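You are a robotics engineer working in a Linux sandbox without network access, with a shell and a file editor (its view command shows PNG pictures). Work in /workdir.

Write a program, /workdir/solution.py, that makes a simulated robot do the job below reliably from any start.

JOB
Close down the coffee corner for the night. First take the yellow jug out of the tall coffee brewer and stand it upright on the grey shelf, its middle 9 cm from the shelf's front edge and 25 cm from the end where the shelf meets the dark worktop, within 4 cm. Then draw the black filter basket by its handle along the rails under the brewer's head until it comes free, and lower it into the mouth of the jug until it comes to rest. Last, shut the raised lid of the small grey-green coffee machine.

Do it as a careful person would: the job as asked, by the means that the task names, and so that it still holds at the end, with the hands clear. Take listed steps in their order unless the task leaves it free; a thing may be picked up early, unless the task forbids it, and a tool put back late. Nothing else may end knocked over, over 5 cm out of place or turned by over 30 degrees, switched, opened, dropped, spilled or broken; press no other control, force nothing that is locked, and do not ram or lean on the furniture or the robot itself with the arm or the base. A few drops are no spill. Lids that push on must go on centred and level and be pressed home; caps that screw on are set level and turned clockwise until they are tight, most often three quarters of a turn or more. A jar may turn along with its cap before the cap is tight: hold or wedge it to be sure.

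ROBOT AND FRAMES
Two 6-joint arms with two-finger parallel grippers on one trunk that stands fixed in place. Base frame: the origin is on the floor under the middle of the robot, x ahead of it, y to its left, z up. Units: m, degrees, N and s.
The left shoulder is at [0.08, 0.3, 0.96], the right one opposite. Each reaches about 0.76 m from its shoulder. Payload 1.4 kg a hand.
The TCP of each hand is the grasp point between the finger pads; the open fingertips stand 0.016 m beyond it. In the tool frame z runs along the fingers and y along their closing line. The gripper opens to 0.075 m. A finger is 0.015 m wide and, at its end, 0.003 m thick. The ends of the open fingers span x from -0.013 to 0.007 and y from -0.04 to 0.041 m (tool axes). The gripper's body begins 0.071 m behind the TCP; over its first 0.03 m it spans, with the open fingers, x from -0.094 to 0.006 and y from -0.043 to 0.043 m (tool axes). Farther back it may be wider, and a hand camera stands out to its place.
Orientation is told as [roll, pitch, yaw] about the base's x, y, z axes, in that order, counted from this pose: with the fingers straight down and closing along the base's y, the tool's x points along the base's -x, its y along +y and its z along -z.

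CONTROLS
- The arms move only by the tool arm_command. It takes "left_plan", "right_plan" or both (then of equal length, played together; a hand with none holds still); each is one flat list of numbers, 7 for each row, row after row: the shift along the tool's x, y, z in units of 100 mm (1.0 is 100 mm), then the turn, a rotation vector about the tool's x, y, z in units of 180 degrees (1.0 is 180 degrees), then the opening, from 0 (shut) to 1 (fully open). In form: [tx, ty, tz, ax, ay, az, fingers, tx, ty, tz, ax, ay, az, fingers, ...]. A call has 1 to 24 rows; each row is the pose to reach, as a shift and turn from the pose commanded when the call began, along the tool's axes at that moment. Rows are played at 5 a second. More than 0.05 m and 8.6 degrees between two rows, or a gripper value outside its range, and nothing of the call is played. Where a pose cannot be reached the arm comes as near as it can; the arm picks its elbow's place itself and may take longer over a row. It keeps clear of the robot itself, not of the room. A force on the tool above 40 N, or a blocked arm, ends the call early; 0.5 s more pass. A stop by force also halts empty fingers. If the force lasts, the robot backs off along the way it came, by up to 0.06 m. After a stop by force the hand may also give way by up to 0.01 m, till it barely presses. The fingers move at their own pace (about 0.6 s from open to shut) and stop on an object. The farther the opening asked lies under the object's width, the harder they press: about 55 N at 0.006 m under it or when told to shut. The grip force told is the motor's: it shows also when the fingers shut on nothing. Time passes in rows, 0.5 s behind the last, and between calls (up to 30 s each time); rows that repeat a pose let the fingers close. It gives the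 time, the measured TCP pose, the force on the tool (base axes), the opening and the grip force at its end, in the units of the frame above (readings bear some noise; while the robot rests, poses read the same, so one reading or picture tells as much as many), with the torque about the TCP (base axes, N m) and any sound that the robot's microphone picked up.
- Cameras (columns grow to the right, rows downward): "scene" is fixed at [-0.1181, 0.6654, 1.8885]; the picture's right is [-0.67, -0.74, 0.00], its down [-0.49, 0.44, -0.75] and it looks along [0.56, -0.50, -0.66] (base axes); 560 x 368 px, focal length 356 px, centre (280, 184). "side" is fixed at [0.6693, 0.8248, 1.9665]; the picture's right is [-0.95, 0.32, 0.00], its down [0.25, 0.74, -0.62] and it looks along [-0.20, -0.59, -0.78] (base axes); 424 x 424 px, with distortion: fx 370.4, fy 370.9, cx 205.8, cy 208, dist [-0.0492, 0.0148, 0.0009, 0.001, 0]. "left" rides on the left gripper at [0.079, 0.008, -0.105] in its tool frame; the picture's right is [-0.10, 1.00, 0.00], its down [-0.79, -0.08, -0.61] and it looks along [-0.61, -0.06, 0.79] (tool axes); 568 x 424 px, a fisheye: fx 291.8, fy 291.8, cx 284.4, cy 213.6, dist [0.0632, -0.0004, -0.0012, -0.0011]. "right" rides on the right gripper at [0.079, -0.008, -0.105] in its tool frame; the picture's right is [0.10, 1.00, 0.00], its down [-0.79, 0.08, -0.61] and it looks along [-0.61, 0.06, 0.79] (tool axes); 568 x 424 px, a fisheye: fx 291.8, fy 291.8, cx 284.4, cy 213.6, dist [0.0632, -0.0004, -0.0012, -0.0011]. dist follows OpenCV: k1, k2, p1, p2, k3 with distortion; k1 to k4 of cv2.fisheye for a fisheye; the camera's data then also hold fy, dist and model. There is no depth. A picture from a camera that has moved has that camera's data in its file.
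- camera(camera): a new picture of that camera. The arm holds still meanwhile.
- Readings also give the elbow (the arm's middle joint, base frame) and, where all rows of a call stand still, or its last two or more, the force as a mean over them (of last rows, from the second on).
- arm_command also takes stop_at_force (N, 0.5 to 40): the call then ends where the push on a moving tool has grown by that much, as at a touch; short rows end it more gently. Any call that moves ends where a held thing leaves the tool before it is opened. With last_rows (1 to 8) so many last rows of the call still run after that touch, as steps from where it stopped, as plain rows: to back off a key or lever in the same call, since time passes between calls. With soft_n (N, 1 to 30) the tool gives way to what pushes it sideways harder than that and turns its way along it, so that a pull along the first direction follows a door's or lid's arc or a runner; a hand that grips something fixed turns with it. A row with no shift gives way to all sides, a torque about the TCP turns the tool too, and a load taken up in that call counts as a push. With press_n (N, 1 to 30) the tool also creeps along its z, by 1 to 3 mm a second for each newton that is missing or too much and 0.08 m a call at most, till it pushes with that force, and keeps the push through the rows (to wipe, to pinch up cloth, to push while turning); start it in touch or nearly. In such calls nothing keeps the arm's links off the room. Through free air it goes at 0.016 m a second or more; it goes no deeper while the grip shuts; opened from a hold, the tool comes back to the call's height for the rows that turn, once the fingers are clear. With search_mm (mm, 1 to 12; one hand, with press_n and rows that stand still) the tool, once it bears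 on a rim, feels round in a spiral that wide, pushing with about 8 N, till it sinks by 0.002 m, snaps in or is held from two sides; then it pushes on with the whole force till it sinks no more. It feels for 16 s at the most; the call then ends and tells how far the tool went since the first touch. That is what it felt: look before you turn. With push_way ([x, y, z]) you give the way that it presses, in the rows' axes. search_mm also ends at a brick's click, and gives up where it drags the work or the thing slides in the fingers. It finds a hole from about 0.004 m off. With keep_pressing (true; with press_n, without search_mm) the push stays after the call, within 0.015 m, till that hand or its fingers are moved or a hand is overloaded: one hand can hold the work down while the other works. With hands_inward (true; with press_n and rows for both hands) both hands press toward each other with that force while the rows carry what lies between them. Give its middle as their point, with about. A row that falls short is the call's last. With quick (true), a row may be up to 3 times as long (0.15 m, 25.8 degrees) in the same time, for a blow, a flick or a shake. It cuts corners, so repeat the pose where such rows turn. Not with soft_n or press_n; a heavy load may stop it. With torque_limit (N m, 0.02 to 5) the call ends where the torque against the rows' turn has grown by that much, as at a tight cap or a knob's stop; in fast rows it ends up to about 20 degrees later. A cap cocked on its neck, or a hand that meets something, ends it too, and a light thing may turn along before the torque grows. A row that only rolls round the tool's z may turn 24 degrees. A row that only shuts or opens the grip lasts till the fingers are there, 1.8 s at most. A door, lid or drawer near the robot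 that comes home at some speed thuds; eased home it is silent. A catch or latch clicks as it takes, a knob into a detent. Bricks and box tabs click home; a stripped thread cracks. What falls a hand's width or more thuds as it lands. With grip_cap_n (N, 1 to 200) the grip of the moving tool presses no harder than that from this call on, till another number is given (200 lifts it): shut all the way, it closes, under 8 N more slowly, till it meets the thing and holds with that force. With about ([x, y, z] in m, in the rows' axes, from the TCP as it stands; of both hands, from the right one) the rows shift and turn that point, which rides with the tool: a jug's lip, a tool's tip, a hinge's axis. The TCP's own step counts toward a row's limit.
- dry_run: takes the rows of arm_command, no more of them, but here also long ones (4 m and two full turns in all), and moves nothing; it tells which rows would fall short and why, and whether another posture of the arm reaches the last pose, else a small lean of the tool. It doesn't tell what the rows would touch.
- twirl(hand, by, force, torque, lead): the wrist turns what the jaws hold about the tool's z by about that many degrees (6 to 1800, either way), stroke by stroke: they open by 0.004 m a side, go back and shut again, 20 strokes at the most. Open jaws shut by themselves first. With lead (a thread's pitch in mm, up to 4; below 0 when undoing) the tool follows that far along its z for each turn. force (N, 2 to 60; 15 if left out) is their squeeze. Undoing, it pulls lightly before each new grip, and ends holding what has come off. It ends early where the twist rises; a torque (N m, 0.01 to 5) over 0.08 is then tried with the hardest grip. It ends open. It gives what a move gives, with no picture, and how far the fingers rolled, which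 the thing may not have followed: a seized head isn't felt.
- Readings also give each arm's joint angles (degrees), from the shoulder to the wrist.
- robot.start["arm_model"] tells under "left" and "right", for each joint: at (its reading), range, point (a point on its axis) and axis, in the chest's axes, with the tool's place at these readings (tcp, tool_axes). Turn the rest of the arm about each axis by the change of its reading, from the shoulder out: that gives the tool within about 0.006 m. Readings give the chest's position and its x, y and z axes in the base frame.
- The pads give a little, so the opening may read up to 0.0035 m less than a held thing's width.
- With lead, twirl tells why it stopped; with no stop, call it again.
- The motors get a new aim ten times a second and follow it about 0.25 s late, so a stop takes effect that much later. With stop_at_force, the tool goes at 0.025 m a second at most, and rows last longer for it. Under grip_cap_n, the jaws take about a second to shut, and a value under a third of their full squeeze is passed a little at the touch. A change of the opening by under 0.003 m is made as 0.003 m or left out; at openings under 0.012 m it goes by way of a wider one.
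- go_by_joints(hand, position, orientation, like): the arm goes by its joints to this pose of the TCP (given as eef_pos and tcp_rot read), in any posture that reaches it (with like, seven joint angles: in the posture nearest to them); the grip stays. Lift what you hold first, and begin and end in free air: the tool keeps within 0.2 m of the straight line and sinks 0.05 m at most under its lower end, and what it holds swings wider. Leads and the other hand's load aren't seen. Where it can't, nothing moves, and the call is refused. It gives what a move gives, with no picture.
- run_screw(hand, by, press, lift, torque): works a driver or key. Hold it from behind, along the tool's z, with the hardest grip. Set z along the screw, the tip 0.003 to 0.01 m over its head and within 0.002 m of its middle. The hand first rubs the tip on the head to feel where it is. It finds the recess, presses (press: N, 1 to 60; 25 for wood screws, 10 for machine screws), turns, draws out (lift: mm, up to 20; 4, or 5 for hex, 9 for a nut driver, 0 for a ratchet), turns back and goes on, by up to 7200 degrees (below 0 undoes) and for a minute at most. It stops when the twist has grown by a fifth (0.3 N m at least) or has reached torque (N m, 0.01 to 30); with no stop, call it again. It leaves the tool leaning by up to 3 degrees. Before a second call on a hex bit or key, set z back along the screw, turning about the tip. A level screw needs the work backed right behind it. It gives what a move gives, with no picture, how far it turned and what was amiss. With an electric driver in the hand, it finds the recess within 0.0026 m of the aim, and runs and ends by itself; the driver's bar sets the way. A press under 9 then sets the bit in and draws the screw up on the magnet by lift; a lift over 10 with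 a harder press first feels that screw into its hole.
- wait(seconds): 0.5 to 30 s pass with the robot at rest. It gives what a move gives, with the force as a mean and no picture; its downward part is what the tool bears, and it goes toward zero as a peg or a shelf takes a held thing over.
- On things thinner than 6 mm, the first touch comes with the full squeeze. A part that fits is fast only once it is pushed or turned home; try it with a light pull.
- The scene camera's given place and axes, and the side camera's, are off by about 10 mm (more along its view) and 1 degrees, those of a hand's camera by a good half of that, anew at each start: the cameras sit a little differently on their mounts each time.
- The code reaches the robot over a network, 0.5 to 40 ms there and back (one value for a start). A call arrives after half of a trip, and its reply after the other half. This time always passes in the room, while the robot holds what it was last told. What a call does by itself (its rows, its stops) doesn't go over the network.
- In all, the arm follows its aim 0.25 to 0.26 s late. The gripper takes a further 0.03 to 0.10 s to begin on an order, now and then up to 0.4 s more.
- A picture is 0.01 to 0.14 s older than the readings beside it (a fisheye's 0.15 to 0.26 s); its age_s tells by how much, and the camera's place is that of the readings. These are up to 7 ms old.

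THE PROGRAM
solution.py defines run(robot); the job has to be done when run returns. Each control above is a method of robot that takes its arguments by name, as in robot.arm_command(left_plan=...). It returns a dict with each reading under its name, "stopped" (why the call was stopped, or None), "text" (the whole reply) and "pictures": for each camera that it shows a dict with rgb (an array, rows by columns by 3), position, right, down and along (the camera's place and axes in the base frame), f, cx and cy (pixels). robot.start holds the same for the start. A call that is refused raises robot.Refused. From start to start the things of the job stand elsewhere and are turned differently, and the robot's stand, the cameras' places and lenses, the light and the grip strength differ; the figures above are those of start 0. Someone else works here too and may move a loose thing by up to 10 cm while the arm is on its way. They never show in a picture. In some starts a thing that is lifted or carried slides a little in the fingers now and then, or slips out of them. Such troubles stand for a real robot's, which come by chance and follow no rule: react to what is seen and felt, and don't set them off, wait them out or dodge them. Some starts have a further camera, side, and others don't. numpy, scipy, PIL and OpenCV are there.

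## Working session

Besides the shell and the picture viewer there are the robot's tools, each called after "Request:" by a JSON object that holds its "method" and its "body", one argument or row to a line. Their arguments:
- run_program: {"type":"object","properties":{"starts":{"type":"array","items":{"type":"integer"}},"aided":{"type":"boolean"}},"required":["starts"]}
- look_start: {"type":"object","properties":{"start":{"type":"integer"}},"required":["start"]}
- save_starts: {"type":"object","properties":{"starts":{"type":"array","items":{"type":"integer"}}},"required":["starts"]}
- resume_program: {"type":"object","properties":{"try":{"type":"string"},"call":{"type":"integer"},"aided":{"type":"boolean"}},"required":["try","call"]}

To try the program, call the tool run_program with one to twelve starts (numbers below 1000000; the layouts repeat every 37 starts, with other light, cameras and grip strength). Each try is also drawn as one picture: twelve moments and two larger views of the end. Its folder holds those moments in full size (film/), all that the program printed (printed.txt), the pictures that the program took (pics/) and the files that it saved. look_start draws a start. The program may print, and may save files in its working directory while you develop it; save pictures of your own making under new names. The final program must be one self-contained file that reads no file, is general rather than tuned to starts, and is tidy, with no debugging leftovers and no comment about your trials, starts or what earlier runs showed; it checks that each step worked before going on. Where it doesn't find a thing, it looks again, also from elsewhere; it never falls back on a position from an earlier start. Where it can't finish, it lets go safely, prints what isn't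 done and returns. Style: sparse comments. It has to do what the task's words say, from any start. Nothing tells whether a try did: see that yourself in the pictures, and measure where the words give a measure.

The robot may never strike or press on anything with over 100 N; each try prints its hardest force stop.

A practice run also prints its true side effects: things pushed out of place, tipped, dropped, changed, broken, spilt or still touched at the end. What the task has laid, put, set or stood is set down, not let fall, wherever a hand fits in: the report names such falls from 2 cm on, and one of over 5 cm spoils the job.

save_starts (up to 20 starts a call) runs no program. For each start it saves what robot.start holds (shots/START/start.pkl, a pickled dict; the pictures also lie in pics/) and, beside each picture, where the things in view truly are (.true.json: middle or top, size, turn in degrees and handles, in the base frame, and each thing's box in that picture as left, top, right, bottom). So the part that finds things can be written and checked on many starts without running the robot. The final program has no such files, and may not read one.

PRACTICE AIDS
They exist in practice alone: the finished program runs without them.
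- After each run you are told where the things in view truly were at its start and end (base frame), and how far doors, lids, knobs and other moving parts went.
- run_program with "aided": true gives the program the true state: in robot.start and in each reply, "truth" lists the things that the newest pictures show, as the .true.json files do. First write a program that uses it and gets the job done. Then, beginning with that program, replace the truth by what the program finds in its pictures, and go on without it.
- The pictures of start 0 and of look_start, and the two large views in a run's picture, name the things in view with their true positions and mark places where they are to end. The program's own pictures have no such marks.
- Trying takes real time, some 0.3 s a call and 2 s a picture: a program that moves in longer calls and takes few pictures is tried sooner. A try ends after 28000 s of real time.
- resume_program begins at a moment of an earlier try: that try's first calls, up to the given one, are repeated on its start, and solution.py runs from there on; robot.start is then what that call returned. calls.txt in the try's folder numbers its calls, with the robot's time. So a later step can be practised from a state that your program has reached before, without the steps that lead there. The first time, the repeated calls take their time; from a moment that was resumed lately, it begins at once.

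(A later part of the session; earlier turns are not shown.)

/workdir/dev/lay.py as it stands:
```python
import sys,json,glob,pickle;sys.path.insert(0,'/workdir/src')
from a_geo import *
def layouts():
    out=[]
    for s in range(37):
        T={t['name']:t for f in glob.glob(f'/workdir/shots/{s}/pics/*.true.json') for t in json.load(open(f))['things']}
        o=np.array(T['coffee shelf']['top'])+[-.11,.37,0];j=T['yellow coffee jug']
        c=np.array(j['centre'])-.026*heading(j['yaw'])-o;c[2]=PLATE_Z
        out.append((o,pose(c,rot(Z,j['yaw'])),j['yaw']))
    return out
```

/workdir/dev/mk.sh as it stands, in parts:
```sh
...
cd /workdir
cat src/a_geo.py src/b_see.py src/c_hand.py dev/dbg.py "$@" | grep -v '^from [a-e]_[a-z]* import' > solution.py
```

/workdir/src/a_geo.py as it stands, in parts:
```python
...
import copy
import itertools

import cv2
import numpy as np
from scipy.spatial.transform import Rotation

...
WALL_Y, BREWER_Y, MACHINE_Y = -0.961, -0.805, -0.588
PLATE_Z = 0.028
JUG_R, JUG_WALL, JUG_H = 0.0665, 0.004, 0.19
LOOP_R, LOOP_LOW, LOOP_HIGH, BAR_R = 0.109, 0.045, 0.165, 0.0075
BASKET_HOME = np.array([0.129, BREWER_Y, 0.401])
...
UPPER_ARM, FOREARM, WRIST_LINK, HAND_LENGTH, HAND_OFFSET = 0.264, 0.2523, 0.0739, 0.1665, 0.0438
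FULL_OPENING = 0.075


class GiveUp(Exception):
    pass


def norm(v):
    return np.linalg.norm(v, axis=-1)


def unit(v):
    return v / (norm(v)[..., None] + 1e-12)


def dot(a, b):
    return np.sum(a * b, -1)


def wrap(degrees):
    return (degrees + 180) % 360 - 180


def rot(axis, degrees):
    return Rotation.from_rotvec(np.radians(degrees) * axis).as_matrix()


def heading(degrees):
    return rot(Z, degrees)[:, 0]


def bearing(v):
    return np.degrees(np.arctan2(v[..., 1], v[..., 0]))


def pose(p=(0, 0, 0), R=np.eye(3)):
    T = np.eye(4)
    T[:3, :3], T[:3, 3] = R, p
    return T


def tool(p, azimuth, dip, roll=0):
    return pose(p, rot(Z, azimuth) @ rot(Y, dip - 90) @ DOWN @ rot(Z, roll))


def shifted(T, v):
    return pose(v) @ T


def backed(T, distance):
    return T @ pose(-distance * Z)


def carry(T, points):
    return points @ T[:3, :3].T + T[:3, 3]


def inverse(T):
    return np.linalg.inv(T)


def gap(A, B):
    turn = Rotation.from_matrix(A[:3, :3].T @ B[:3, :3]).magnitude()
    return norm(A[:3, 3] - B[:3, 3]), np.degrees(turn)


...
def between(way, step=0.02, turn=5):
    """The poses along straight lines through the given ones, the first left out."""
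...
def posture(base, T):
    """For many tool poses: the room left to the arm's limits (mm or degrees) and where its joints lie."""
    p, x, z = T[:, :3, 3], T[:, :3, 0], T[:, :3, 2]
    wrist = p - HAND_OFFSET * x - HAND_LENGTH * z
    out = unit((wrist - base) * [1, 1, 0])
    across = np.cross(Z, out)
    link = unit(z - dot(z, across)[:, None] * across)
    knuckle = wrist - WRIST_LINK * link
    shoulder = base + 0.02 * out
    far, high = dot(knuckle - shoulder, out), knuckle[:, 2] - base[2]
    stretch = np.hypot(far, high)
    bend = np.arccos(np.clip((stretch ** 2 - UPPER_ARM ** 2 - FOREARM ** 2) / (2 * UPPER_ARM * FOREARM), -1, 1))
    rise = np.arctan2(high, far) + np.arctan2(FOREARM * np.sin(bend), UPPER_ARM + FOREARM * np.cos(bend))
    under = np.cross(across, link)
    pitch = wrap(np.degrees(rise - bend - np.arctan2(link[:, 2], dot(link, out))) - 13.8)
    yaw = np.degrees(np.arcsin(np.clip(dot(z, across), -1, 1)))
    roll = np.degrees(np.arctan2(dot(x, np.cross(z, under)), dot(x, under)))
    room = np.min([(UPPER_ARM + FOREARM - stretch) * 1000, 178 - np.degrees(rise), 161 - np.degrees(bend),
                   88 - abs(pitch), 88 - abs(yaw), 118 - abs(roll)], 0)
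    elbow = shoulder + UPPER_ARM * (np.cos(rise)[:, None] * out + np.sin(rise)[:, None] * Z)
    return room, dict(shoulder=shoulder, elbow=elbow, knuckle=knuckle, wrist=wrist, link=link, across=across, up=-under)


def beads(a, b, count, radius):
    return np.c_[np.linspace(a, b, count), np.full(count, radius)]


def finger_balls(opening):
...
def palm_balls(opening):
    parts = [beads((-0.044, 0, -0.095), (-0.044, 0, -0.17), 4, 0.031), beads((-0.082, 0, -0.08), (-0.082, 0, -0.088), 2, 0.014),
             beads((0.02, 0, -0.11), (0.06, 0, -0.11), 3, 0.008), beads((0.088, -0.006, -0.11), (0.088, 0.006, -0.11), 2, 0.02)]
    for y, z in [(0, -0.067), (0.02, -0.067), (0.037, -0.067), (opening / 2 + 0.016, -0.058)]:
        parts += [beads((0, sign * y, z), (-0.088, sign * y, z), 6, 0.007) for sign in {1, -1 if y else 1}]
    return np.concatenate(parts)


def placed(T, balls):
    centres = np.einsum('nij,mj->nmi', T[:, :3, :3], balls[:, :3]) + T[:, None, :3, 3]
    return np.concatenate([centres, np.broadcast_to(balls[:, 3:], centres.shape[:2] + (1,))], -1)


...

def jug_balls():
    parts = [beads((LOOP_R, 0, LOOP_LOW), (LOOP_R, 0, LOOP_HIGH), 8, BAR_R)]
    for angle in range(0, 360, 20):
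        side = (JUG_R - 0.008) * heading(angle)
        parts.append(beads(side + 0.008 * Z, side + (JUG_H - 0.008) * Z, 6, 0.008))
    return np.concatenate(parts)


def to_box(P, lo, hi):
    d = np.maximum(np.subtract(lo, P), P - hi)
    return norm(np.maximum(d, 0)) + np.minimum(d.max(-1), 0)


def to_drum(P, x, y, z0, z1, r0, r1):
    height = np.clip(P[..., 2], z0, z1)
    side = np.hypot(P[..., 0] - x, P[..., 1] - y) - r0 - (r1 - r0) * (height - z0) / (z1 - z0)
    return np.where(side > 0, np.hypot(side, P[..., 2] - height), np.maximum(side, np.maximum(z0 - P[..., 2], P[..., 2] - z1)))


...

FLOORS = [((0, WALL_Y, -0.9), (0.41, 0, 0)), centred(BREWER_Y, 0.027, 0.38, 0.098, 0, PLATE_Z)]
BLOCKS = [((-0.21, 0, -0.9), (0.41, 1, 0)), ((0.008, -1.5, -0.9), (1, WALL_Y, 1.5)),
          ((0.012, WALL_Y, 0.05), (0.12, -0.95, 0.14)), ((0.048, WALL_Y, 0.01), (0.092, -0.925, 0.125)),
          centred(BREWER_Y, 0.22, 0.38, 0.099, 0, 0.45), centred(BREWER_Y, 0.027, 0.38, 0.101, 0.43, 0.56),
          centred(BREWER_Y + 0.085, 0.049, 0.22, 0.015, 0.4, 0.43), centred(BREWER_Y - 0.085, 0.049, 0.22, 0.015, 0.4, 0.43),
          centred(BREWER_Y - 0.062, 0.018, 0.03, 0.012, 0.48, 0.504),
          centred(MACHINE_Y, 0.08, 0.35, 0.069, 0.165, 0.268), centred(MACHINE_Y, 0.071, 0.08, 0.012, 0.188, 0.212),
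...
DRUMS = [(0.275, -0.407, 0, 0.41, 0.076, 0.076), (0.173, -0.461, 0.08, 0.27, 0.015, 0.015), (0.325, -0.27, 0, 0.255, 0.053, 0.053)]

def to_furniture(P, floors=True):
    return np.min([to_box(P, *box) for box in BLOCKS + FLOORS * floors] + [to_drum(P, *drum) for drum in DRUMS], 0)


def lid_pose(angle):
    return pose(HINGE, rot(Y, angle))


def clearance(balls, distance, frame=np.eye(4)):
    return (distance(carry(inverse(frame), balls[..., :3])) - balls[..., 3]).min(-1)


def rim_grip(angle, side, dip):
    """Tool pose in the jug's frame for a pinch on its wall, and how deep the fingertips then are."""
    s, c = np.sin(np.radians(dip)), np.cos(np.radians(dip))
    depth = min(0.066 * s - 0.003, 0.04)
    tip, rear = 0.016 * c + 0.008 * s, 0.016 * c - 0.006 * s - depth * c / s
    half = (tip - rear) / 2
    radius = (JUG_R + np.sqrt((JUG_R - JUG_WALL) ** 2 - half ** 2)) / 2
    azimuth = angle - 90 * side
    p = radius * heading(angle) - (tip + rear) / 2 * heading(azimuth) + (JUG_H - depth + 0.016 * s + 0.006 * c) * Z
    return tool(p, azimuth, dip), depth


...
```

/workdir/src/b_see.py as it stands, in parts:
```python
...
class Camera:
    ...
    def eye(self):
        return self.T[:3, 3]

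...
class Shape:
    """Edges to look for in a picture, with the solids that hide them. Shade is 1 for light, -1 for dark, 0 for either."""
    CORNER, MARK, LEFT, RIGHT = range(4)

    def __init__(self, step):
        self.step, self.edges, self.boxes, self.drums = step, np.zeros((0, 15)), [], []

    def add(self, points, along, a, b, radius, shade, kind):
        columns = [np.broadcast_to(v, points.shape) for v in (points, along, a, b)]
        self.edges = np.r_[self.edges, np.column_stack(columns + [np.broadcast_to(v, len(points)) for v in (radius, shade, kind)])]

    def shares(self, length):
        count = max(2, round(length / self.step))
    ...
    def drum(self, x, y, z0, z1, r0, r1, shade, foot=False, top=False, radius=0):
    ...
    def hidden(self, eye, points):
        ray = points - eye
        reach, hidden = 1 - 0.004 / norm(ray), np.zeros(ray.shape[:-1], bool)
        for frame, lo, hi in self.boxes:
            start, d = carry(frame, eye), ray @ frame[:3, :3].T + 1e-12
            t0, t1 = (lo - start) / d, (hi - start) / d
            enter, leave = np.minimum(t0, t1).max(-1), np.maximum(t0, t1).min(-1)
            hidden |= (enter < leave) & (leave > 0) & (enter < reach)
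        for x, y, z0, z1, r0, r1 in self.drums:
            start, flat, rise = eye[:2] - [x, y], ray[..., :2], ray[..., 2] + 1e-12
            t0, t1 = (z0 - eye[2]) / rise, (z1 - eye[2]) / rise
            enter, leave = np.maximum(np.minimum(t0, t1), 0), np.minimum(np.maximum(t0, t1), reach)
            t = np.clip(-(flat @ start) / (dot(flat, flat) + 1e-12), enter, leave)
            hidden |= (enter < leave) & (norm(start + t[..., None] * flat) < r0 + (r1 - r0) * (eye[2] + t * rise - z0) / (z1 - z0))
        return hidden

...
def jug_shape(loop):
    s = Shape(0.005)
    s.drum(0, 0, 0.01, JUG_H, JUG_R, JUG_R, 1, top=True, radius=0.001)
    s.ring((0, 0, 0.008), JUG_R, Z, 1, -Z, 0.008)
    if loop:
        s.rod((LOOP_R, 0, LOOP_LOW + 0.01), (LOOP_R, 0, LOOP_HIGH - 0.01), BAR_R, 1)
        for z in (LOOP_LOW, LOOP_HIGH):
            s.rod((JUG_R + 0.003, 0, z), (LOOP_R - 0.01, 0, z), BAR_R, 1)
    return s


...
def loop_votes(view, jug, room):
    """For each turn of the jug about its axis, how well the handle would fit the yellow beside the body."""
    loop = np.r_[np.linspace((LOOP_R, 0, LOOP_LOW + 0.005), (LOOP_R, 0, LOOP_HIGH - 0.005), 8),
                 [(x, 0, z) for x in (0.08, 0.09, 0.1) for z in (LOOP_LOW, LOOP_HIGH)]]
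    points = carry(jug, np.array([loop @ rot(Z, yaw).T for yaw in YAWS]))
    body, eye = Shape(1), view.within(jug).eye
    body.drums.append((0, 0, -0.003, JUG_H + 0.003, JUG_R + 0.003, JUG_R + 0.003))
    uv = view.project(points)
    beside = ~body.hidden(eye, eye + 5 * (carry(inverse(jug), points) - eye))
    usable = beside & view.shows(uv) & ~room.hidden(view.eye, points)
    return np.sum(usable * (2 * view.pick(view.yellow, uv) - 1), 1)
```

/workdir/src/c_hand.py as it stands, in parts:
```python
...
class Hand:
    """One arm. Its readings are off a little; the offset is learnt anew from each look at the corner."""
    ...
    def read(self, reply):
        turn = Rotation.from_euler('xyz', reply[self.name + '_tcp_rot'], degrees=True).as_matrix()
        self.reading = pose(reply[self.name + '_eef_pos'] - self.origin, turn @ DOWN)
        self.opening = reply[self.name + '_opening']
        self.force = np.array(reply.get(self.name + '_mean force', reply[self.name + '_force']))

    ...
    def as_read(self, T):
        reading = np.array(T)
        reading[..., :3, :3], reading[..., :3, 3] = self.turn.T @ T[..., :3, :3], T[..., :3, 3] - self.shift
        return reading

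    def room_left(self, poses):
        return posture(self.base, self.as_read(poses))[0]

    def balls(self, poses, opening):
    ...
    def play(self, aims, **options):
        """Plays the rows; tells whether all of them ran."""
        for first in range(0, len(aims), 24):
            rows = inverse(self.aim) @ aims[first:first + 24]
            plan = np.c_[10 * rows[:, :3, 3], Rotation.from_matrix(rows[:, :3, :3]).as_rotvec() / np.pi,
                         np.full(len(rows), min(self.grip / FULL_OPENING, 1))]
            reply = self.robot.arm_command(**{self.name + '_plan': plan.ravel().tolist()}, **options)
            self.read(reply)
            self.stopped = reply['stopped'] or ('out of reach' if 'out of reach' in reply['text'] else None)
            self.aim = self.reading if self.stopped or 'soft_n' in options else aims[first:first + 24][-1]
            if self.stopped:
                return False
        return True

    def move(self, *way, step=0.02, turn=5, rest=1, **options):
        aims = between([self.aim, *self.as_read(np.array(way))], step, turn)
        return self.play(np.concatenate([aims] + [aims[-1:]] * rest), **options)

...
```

View /workdir/dev/m.png

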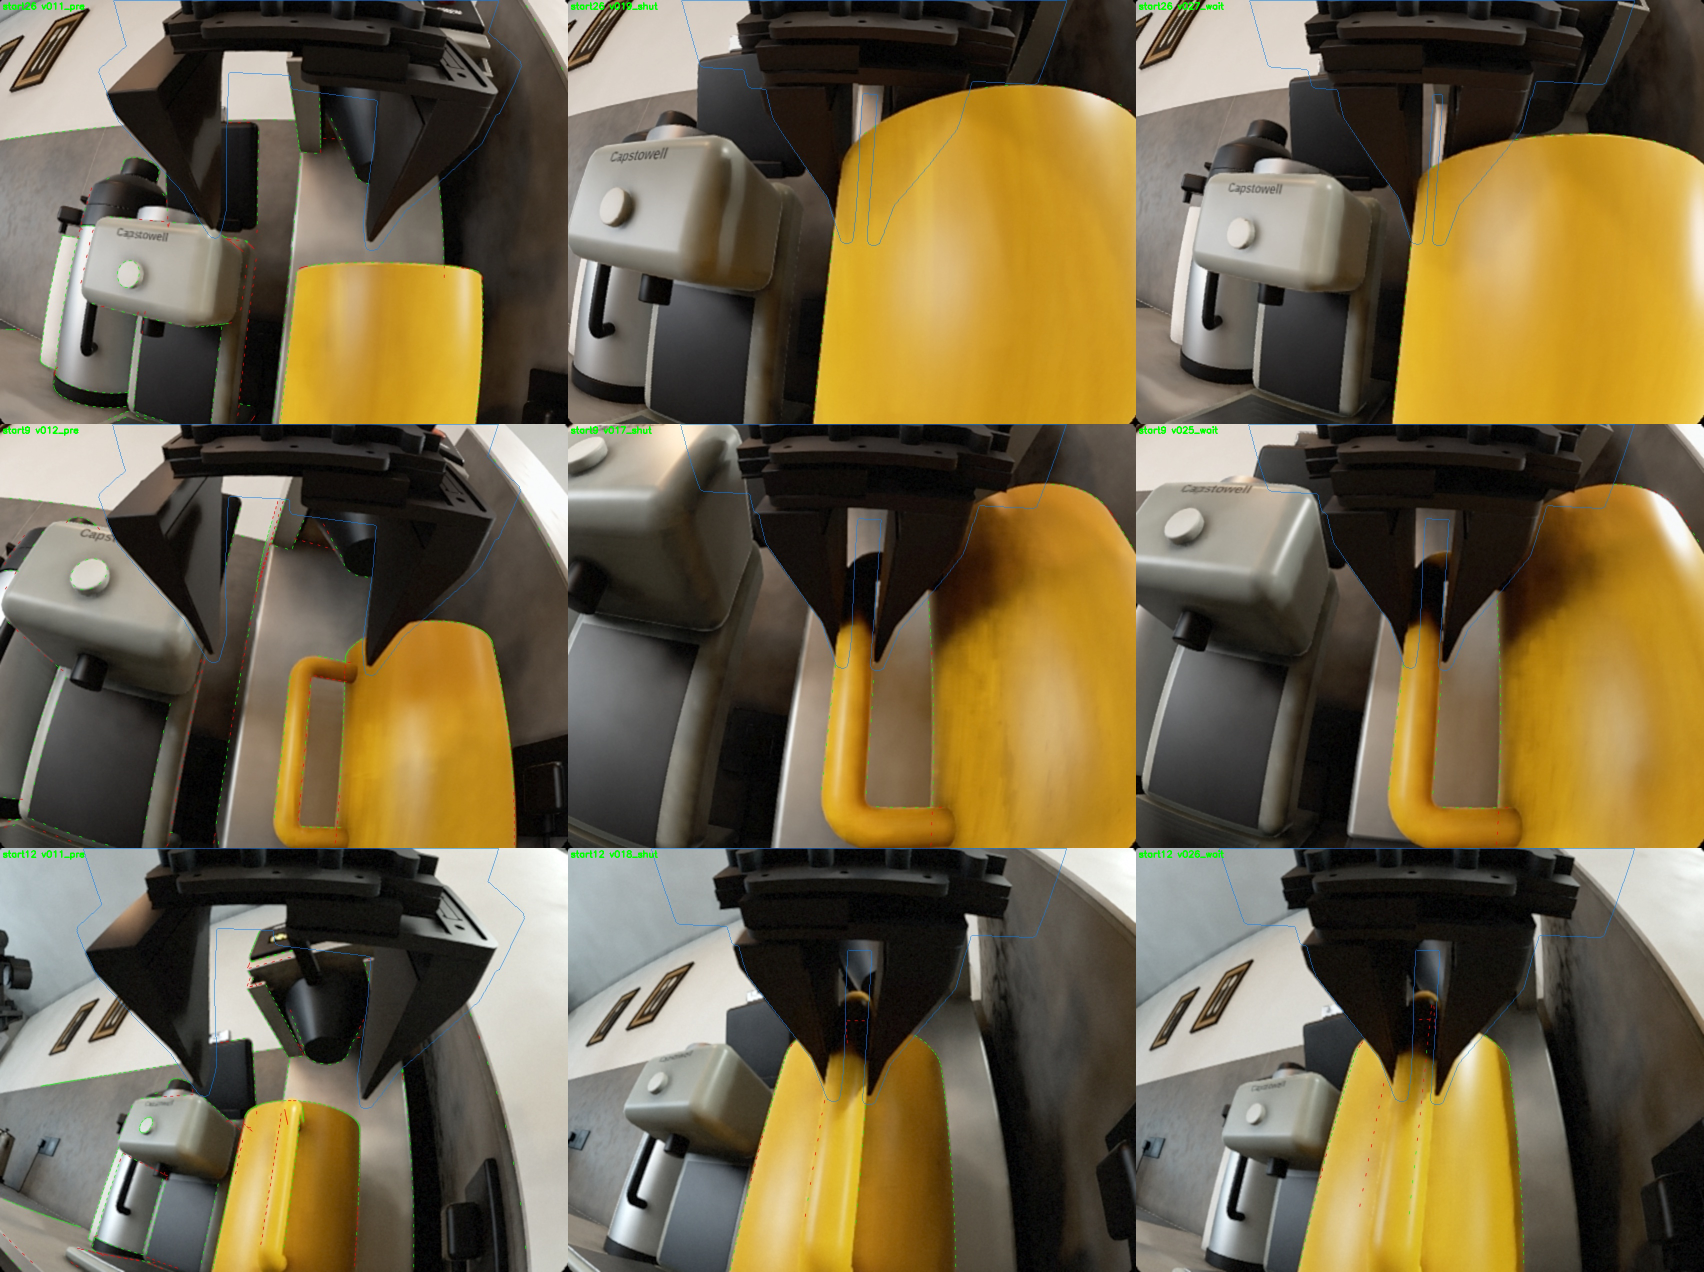

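```bash
cd /workdir/src; python3 - <<'E'
s=open('a_geo.py').read()
s=s.replace("import itertools\n","import itertools\nfrom collections import namedtuple\n")
s=s.replace("FULL_OPENING = 0.075\n","JOINT_STIFFNESS = (80, 80, 40, 10, 10)\nFULL_OPENING = 0.075\n")
s=s.replace("""88 - abs(pitch), 88 - abs(yaw), 118 - abs(roll)], 0)""","""88 - abs(pitch), 88 - abs(yaw), 118 - abs(roll), (dot(wrist - base, out) - 0.035) * 500], 0)""")
s=s.replace('''def beads(''','''def braced(base, T, load):
    """The poses to command so that the arm sags to the given ones under a load."""
    j, p = posture(base, T)[1], T[:, :3, 3]
    weight_at = (T @ load.frame @ [*load.middle, 1])[:, :3]
    axes = [j['across'], j['across'], j['across'], j['up'], T[:, :3, 2]]
    shift = turn = 0
    for axis, name, stiffness in zip(axes, ('shoulder', 'elbow', 'knuckle', 'wrist', 'wrist'), JOINT_STIFFNESS):
        spin = axis * dot(axis, np.cross(weight_at - j[name], load.weight * Z))[:, None] / stiffness
        shift, turn = shift + np.cross(spin, p - j[name]), turn + spin
    raised = T.copy()
    raised[:, :3, :3], raised[:, :3, 3] = Rotation.from_rotvec(turn).as_matrix() @ T[:, :3, :3], p + shift
    return raised


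def beads(''')
s=s.replace('''class GiveUp''','''Load = namedtuple('Load', 'name frame balls middle weight')
Grip = namedtuple('Grip', 'way opening width merit')


class GiveUp''')
i=s.index('def jug_balls');j=s.index('def to_box')
s=s[:i]+'''def jug_load(grip):
    parts = [beads((LOOP_R, 0, LOOP_LOW), (LOOP_R, 0, LOOP_HIGH), 5, BAR_R)]
    for angle in range(0, 360, 20):
        side = (JUG_R - 0.008) * heading(angle)
        parts.append(beads(side + 0.008 * Z, side + (JUG_H - 0.008) * Z, 4, 0.008))
    return Load('jug', inverse(grip), np.concatenate(parts), (0.005, 0, 0.08), 2.8)


def basket_load(grip):
    parts = [beads((-0.04, y, 0.006), (0.04, y, 0.006), 3, 0.008) for y in (-0.08, 0.08)]
    for angle in range(0, 360, 30):
        parts.append(beads(0.022 * heading(angle) - 0.063 * Z, 0.057 * heading(angle) + 0.007 * Z, 3, 0.008))
    return Load('basket', inverse(grip), np.concatenate(parts), (-0.02, 0, -0.02), 1.0)


'''+s[j:]
s=s.replace('''def to_box(P, lo, hi):
    d = np.maximum(np.subtract(lo, P), P - hi)
    return norm(np.maximum(d, 0)) + np.minimum(d.max(-1), 0)
''','''def to_box(P, lo, hi):
    return np.sqrt(sum((P[..., k] - np.clip(P[..., k], lo[k], hi[k])) ** 2 for k in range(3)))
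''')
s=s.replace('''    return np.where(side > 0, np.hypot(side, P[..., 2] - height), np.maximum(side, np.maximum(z0 - P[..., 2], P[..., 2] - z1)))''','''    return np.hypot(np.maximum(side, 0), P[..., 2] - height)''')
s=s[:s.index('def rim_grip')]
open('a_geo.py','w').write(s)
E
cat > d_plan.py <<'E'
from c_hand import *

TURNS = np.arange(-150, 151, 10)


def loop_grips():
    """Grips on the upright bar of the jug's handle, in the jug's frame."""
    for aside, dip, height in itertools.product(range(-110, 111, 10), (0, 10, 20), (0.125, 0.09)):
        T = tool((LOOP_R, 0, height), 180 + aside, dip) @ pose(0.006 * Z)
        way, opening = [backed(T, 0.08), T], 0.05 if abs(aside) < 50 else 0.038
        poses = between(way, 0.01)
        room = min(clearance(placed(poses, palm_balls(opening)), to_jug).min(), clearance(placed(poses, finger_balls(opening)), to_jug).min())
        if room > 0.002:
            yield Grip(way, opening, (0.011, 0.019), min(room, 0.008) + 0.1 * height - 0.0001 * dip)


def rim_grips():
    """Slanting pinches on the jug's wall, good enough to turn it where it stands."""
    for angle, side, dip in itertools.product(range(0, 360, 10), (1, -1), (11, 15, 20, 25, 35)):
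        s, c = np.sin(np.radians(dip)), np.cos(np.radians(dip))
        depth, azimuth = 0.066 * s - 0.003, angle - 90 * side
        tip, rear = 0.016 * c + 0.008 * s, 0.016 * c - 0.006 * s - depth * c / s
        radius = (JUG_R + np.sqrt((JUG_R - JUG_WALL) ** 2 - (tip - rear) ** 2 / 4)) / 2
        T = tool(radius * heading(angle) - (tip + rear) / 2 * heading(azimuth) + (JUG_H - depth + 0.016 * s + 0.006 * c) * Z, azimuth, dip)
        above = shifted(T, (depth + 0.008) * Z)
        if clearance(placed(T[None], finger_balls(0.036)), to_jug_loop)[0] > 0.015:
            yield Grip([shifted(above, -0.08 * heading(azimuth)), above, T], 0.036, (0.003, 0.02), 0.0007 * min(dip, 25) - 0.012)


def basket_grips():
    """Grips on the basket's handle, in the basket's frame: from both sides, or from above and below."""
    poses = [(tool((-0.122, 0, -0.002), 0, dip), 0.002 - 0.0001 * abs(dip - 5)) for dip in range(-20, 21, 5)]
    poses += [(tool((-0.126, 0, 0), aside, 0, roll), -0.00002 * abs(aside)) for aside in range(-60, 61, 10) for roll in (90, -90)]
    return [Grip([backed(T, 0.055), T], 0.048, (0.01, 0.028), merit) for T, merit in poses]


def strung(*corners, step=0.03):
    return between([pose(p) for p in corners], step)[:, :3, 3]


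class Planner:
    """What is known of the room, and ways for the hands through it."""

    def __init__(self, hands):
        self.hands, self.lid, self.basket, self.jug = hands, 60, pose(BASKET_HOME), None

    def leeway(self, hand, poses, opening, load=None, touching=None):
        """For each tool pose, the room to the arm's limits and the gap to the nearest obstacle."""
        room = hand.room_left(poses, load)
        gaps, usable = np.full(len(poses), -1.0), room > 0
        if not usable.any():
            return room, gaps
        own = np.concatenate(hand.balls(poses[usable], opening), 1)
        held = own[:, :0] if load is None else placed(poses[usable] @ load.frame, load.balls)
        balls = np.concatenate([own, held], 1)
        found = [clearance(own, to_floors), clearance(balls, to_furniture)]
        for name, distance, frame in (('lid', to_lid, lid_pose(self.lid)), ('basket', to_basket, self.basket), ('jug', to_jug, self.jug)):
            if frame is not None and name not in (touching, load and load.name):
                found.append(clearance(balls, distance, frame))
        other = self.hands[self.hands[0] is hand]
        centres = other.balls(other.T[None], 0.04)[1][0, :, :3]
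        found.append(clearance(balls, lambda P: KDTree(centres).query(P, distance_upper_bound=0.15)[0] - 0.045))
        gaps[usable] = np.min(found, 0)
        return room, gaps

    def route(self, hand, goal):
        """A way for an empty hand: straight if that is free, else by way of one or two other poses."""
        start, opening = hand.T, max(hand.opening, hand.grip)
        room, gaps = self.leeway(hand, np.array([start, goal]), opening)
        ends = np.array([start[:3, 3], goal[:3, 3]])

        def free(A, B):
            poses = between([A, B], 0.015, 6)
            away = norm(poses[:, None, :3, 3] - ends)
            has_room, has_gap = self.leeway(hand, poses, opening)
            return has_room.min() > min(4, room.min() - 1) and np.all(has_gap > np.minimum((gaps - 0.004 + 0.1 * away).min(1), 0.025))

        if free(start, goal):
            return [goal]
        random, line = np.random.default_rng(0), between([start, start, goal], 0.01)
        vias = []
        for scale in np.linspace(0.3, 1.6, 500):
            T = line[random.integers(len(line))]
            vias.append(pose(T[:3, 3] + scale * random.normal(0, 0.08, 3), rot(unit(random.normal(size=3)), scale * 25) @ T[:3, :3]))
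        has_room, has_gap = self.leeway(hand, np.array(vias), opening)
        vias = [T for T, good in zip(vias, (has_room > 10) & (has_gap > 0.03)) if good]
        vias.sort(key=lambda T: sum(np.dot(gap(T, end), (1, 0.003)) ** 2 for end in (start, goal)))
        firsts, lasts = [], []
        for T in vias[:120]:
            there, on = free(start, T), free(T, goal)
            if there and on:
                return [T, goal]
            firsts, lasts = firsts + [T] * there, lasts + [T] * on
        return next(([A, B, goal] for A in firsts[:12] for B in lasts[:12] if free(A, B)), None)

    def usable_grips(self, hand, name, grips, least=0.006):
        """The grips that this hand can take where the thing is now, each with a score, the best first."""
        found = []
        for grip in grips:
            ends = getattr(self, name) @ np.array(grip.way)
            if hand.room_left(ends).min() > 8:
                room, gaps = self.leeway(hand, between([ends[0], *ends], 0.02), grip.opening, touching=name)
                if room.min() > 8 and gaps.min() > least:
                    found.append((min(gaps.min(), 0.02) + 0.0003 * min(room.min(), 25) + grip.merit, grip))
        return sorted(found, key=lambda entry: -entry[0])

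    def steer(self, hand, load, start, places, final_cost):
        """Takes a held thing upright through the places, turning it as the arm needs; gives the cost and its poses."""
        def frame(place, turn):
            return pose(place, rot(Z, bearing(start[:3, 0]) + turn))

        spots, index = np.unique(places, axis=0, return_inverse=True)
        poses = np.tile(np.array([frame(0, turn) for turn in TURNS]), (len(spots), 1, 1))
        poses[:, :3, 3] = np.repeat(spots, len(TURNS), 0)
        room, gaps = self.leeway(hand, poses @ inverse(load.frame), 0.02, load)
        strain = np.maximum(1 - gaps / 0.03, 0) ** 2 + np.maximum(1 - room / 25, 0) ** 2
        strain = np.where((room > 5) & (gaps > 0.001), strain, np.inf).reshape(len(spots), -1)[index.ravel()]
        total, came = np.where(TURNS == 0, 0, np.inf), []
        for costs in strain:
            options = np.array([np.r_[np.inf, total[:-1]] + 0.02, total, np.r_[total[1:], np.inf] + 0.02])
            total = options.min(0) + costs
            came.append(options.argmin(0) - 1)
        total = total + final_cost(bearing(start[:3, 0]) + TURNS)
        if np.isinf(total.min()):
            return np.inf, None
        ks = [total.argmin()]
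        for steps in came[::-1]:
            ks.append(ks[-1] + steps[ks[-1]])
        turns = np.convolve(np.pad(TURNS[ks[::-1]], 1, 'edge'), np.ones(3) / 3, 'valid')[1:]
        return total.min(), [frame(place, turn) for place, turn in zip(places, turns)]

    def best_carry(self, name, grips, make_load, start, places, final_cost=np.zeros_like, count=10, least=0.006):
        """The hand, the grip and the thing's poses for the cheapest carry, or None."""
        best, least_cost = None, np.inf
        for hand in self.hands:
            for score, grip in self.usable_grips(hand, name, grips, least)[:count]:
                cost, frames = self.steer(hand, make_load(grip.way[-1]), start, places, final_cost)
                if cost - 200 * score < least_cost:
                    best, least_cost = (hand, grip, frames), cost - 200 * score
        self.cost = least_cost
        return best
E
python3 - <<'E'
s=open('/workdir/src/a_geo.py').read()
s=s.replace("from scipy.spatial.transform","from scipy.spatial import KDTree\nfrom scipy.spatial.transform")
s=s.replace('''def to_furniture(P, floors=True):
    return np.min([to_box(P, *box) for box in BLOCKS + FLOORS * floors] + [to_drum(P, *drum) for drum in DRUMS], 0)
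''','''def to_floors(P):
    return np.min([to_box(P, *box) for box in FLOORS], 0)


def to_furniture(P):
    distance, near = np.full(P.shape[:-1], 0.1), P[..., 0] > -0.09
    Q = np.asfortranarray(P[near])
    distance[near] = np.min([to_box(Q, *box) for box in BLOCKS] + [to_drum(Q, *drum) for drum in DRUMS], 0)
    return distance
''')
s=s.replace("FLOORS = [((0, WALL_Y, -0.9), (0.41, 0, 0)), centred","FLOORS = [((0, WALL_Y, -0.9), (0.41, 0, 0)), ((-0.21, 0, -0.9), (0.41, 1, 0)), centred")
s=s.replace("BLOCKS = [((-0.21, 0, -0.9), (0.41, 1, 0)), ","BLOCKS = [")
open('/workdir/src/a_geo.py','w').write(s)
s=open('/workdir/src/c_hand.py').read()
s=s.replace('''    def room_left(self, poses):
        return posture(self.base, self.as_read(poses))[0]
''','''    def commands(self, poses, load):
        return self.as_read(poses) if load is None else braced(self.base, self.as_read(poses), load)

    def room_left(self, poses, load=None):
        return posture(self.base, self.commands(poses, load))[0]
''')
s=s.replace("aims = between([self.aim, *self.as_read(np.array(way))], step, turn)","aims = between([self.aim, *self.commands(np.array(way), self.load)], step, turn)")
s=s.replace('''            self.aim = self.reading
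            if not self.move(target):''','''            self.aim = self.commands(self.T[None], self.load)[0]
            if not self.move(target):''')
open('/workdir/src/c_hand.py','w').write(s)
s=open('/workdir/src/b_see.py').read()
s=s.replace('''    def __init__(self, step):
        self.step, self.edges, self.boxes, self.drums = step, np.zeros((0, 15)), [], []
''','''    def __init__(self, step, plain=False):
        self.step, self.plain, self.edges, self.boxes, self.drums = step, plain, np.zeros((0, 15)), [], []
''')
s=s.replace("reach, hidden = 1 - 0.004 / norm(ray), np","reach, hidden = np.inf if self.plain else 1 - 0.004 / norm(ray), np")
s=s.replace('''Shade is 1 for light, -1 for dark, 0 for either."""''','''Shade is 1 for light, -1 for dark, 0 for either.

    Of a plain shape, which is all of one colour, only the silhouette counts.
    """''')
s=s.replace("s = Shape(0.005)\n    s.drum(0, 0, 0.01","s = Shape(0.005, plain=True)\n    s.drum(0, 0, 0.01")
s=s.replace("Shape(1), view","Shape(1, plain=True), view").replace("body.hidden(eye, eye + 5 * (carry(inverse(jug), points) - eye))","body.hidden(eye, carry(inverse(jug), points))")
open('/workdir/src/b_see.py','w').write(s)
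E
cd ../dev; cat > st2.py <<'E'
from lay import *
from d_plan import *
import time
np.set_printoptions(precision=3,suppress=True)
def fake(name,o):
    h=Hand.__new__(Hand);h.name=name;h.origin=o;h.side=1 if name=='left' else -1;h.base=np.array([.06,.3*h.side,.96])-o;h.shift=np.zeros(3);h.turn=np.eye(3);h.load=None;h.opening=h.grip=.075
    h.reading=tool(h.base+.27*heading(35*h.side)+.17*Z,35*h.side,55);return h
LG,RG,BG=list(loop_grips()),list(rim_grips()),basket_grips()
GOAL=np.array([.09,-.25,0]);TT=np.array([.09,BREWER_Y+.01,PLATE_Z])
def desc(p,J):
    h,g,fr=p;T=J@g.way[-1];return f"{h.name} {'rim' if len(g.way)==3 else 'loop'} az {bearing(T[:3,2]):.0f} dip {-np.degrees(np.arcsin(T[2,2])):.0f} rollz {T[2,1]:.0f} -> yaw {bearing(fr[-1][:3,0]):.0f}"
if __name__=='__main__':
  print(len(LG),len(RG))
  for s,(o,J,yaw) in enumerate(layouts()):
    if len(sys.argv)>1 and str(s) not in sys.argv: continue
    P=Planner([fake('left',o),fake('right',o)]);P.jug=J;t=time.time();print(s,o[:2]-[.44,.67],J[:2,3]-[0,BREWER_Y],yaw,end=': ')
    for it in range(5):
        up=P.jug[:3,3]+.015*Z
        p=P.best_carry('jug',LG,jug_load,P.jug,strung(up,(-.04,up[1]*.3+.7*(BREWER_Y+.03),.06),(-.04,-.5,.06),GOAL+.04*Z,GOAL+.01*Z),count=5,least=.012)
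        if p: print('CARRY',desc(p,P.jug),round(P.cost,1),end=' ');break
        up=P.jug[:3,3]+.006*Z
        p=P.best_carry('jug',LG+RG,jug_load,P.jug,np.r_[strung(up,TT+.006*Z,step=.02),[TT+.006*Z]*10],lambda y:.1*np.maximum(abs(wrap(y-150))-15,0),count=25)
        if not p: print('NONE',end=' ');break
        print(desc(p,P.jug),round(P.cost,1),end=' | ');P.jug=shifted(p[2][-1],-.006*Z)
    print(round(time.time()-t,1))
E
python3 st2.py
```

```text
114 300
0 [ 0. -0.] [ 0.149 -0.036] 88.0: CARRY left loop az -2 dip 0 rollz 0 -> yaw 88 -8.6 0.7
1 [ 0.  -0.1] [ 0.096 -0.003] 25.0: right rim az -15 dip 11 rollz 0 -> yaw 102 1.5 | CARRY left loop az -18 dip 0 rollz 0 -> yaw 108 -8.8 1.4
2 [ 0.  -0.1] [ 0.091 -0.022] 14.0: right rim az -16 dip 11 rollz 0 -> yaw 91 2.7 | CARRY left loop az 1 dip 0 rollz 0 -> yaw 117 -7.4 1.3
3 [ 0.  -0.2] [0.15  0.037] -76.0: CARRY right loop az 4 dip 0 rollz 0 -> yaw -86 -8.3 0.2
4 [ 0.  -0.1] [ 0.09  -0.031] 0.0: right rim az -20 dip 11 rollz 0 -> yaw 87 4.1 | right loop az -3 dip 0 rollz 0 -> yaw 133 -6.9 | CARRY left loop az -47 dip 0 rollz 0 -> yaw 153 -9.5 2.6
5 [ 0.  -0.1] [0.083 0.019] 23.0: right rim az -17 dip 11 rollz 0 -> yaw 100 1.9 | CARRY left loop az -10 dip 0 rollz 0 -> yaw 106 -8.8 1.4
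6 [ 0.  -0.1] [0.099 0.012] 22.0: right rim az -18 dip 11 rollz 0 -> yaw 99 2.1 | CARRY left loop az -11 dip 0 rollz 0 -> yaw 105 -8.8 1.4
7 [ 0.  -0.1] [ 0.095 -0.021] 15.0: right rim az -15 dip 11 rollz 0 -> yaw 92 2.7 | CARRY left loop az 2 dip 0 rollz 0 -> yaw 108 -7.6 1.3
8 [ 0. -0.] [0.115 0.03 ] -77.0: right loop az 3 dip 0 rollz 0 -> yaw -124 0.5 | CARRY left loop az -14 dip 0 rollz 0 -> yaw -124 -9.6 1.6
9 [ 0.  -0.1] [ 0.122 -0.039] 91.0: CARRY left loop az -9 dip 0 rollz 0 -> yaw 91 -9.1 0.7
10 [ 0.  -0.1] [0.153 0.053] -89.0: CARRY right loop az 11 dip 0 rollz 0 -> yaw -79 -8.7 0.4
11 [ 0.  -0.1] [0.105 0.039] -111.0: CARRY right loop az 19 dip 0 rollz 0 -> yaw -101 -9.6 0.4
12 [ 0.  -0.2] [0.126 0.021] -165.0: CARRY right loop az -35 dip 0 rollz 0 -> yaw -105 -9.4 0.4
13 [ 0.  -0.1] [0.127 0.013] -90.0: right loop az 0 dip 10 rollz 0 -> yaw -147 -2.0 | CARRY left loop az -37 dip 0 rollz 0 -> yaw -147 -9.6 1.4
14 [ 0.  -0.1] [0.116 0.014] -91.0: right loop az -1 dip 10 rollz 0 -> yaw -148 -2.4 | CARRY left loop az -38 dip 0 rollz 0 -> yaw -148 -9.6 1.5
15 [ 0.  -0.1] [0.136 0.032] -67.0: right rim az 13 dip 11 rollz 0 -> yaw -114 5.7 | CARRY right loop az -4 dip 0 rollz 0 -> yaw -94 -9.2 1.0
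16 [ 0.   -0.15] [ 0.142 -0.003] 176.0: CARRY left loop az -44 dip 0 rollz 0 -> yaw 176 -9.6 0.7
17 [ 0.  -0.1] [ 0.093 -0.016] 19.0: right rim az -21 dip 11 rollz 0 -> yaw 106 2.3 | CARRY left loop az -24 dip 0 rollz 0 -> yaw 106 -8.9 1.4
18 [ 0.   -0.05] [ 0.146 -0.013] 59.0: NONE 0.6
19 [ 0.  -0.2] [0.147 0.038] -180.0: CARRY left loop az -50 dip 0 rollz 0 -> yaw -180 -9.4 0.7
20 [ 0. -0.] [0.141 0.048] -95.0: CARRY left loop az -15 dip 0 rollz 0 -> yaw -105 -7.6 0.4
21 [-0.05 -0.15] [0.138 0.052] -96.0: CARRY right loop az 14 dip 10 rollz 0 -> yaw -96 -9.1 0.4
22 [ 0.  -0.1] [ 0.102 -0.001] 36.0: right rim az -14 dip 11 rollz 0 -> yaw 113 0.4 | CARRY left loop az -7 dip 0 rollz 0 -> yaw 113 -9.6 1.3
23 [ 0.  -0.1] [0.131 0.014] -162.0: CARRY left loop az -42 dip 0 rollz 0 -> yaw -162 -9.6 0.7
24 [ 0.  -0.1] [ 0.119 -0.01 ] 87.0: CARRY left loop az 7 dip 0 rollz 0 -> yaw 77 -7.8 0.4
25 [ 0.  -0.1] [0.071 0.009] -5.0: right rim az -25 dip 11 rollz 0 -> yaw 82 4.0 | right loop az -8 dip 0 rollz 0 -> yaw 138 -6.1 | CARRY left loop az -52 dip 0 rollz 0 -> yaw 158 -9.5 2.4
26 [ 0.   -0.05] [0.074 0.01 ] 5.0: right rim az -25 dip 11 rollz 0 -> yaw 102 2.8 | CARRY left loop az -18 dip 0 rollz 0 -> yaw 108 -8.8 1.5
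27 [ 0.  -0.1] [0.091 0.029] 1.0: right rim az -9 dip 11 rollz 0 -> yaw 78 5.4 | right loop az -2 dip 0 rollz 0 -> yaw 134 -5.7 | CARRY left loop az -46 dip 0 rollz 0 -> yaw 154 -9.5 2.4
28 [ 0.  -0.1] [0.1  0.03] -3.0: right rim az -3 dip 11 rollz 0 -> yaw 64 6.0 | right rim az -46 dip 11 rollz 0 -> yaw 130 -0.5 | CARRY left loop az -50 dip 0 rollz 0 -> yaw 150 -9.6 2.2
29 [ 0.  -0.2] [0.095 0.026] 6.0: right rim az -54 dip 11 rollz 0 -> yaw 83 5.0 | right loop az -7 dip 0 rollz 0 -> yaw 139 -6.3 | CARRY left loop az -41 dip 0 rollz 0 -> yaw 139 -9.6 2.3
30 [-0.05 -0.15] [0.137 0.04 ] -107.0: CARRY right loop az 13 dip 10 rollz 0 -> yaw -107 -9.4 0.4
31 [ 0.  -0.1] [0.153 0.03 ] -113.0: CARRY right loop az 7 dip 0 rollz 0 -> yaw -103 -9.6 0.4
32 [ 0.   -0.15] [0.136 0.033] -139.0: CARRY right loop az -29 dip 0 rollz 0 -> yaw -99 -9.5 0.5
33 [ 0. -0.] [0.149 0.041] -170.0: CARRY left loop az -30 dip 0 rollz 0 -> yaw -130 -9.5 0.9
34 [ 0.  -0.1] [0.112 0.033] -28.0: right rim az 12 dip 15 rollz 0 -> yaw -75 7.0 | right loop az 5 dip 0 rollz 0 -> yaw -131 1.1 | CARRY right loop az 29 dip 10 rollz 0 -> yaw -131 -9.4 2.0
35 [ 0.  -0.1] [0.111 0.06 ] -92.0: CARRY right loop az 18 dip 0 rollz 0 -> yaw -92 -9.6 0.4
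36 [ 0.  -0.1] [ 0.125 -0.017] 166.0: CARRY left loop az -64 dip 0 rollz 0 -> yaw -164 -9.5 0.8
```

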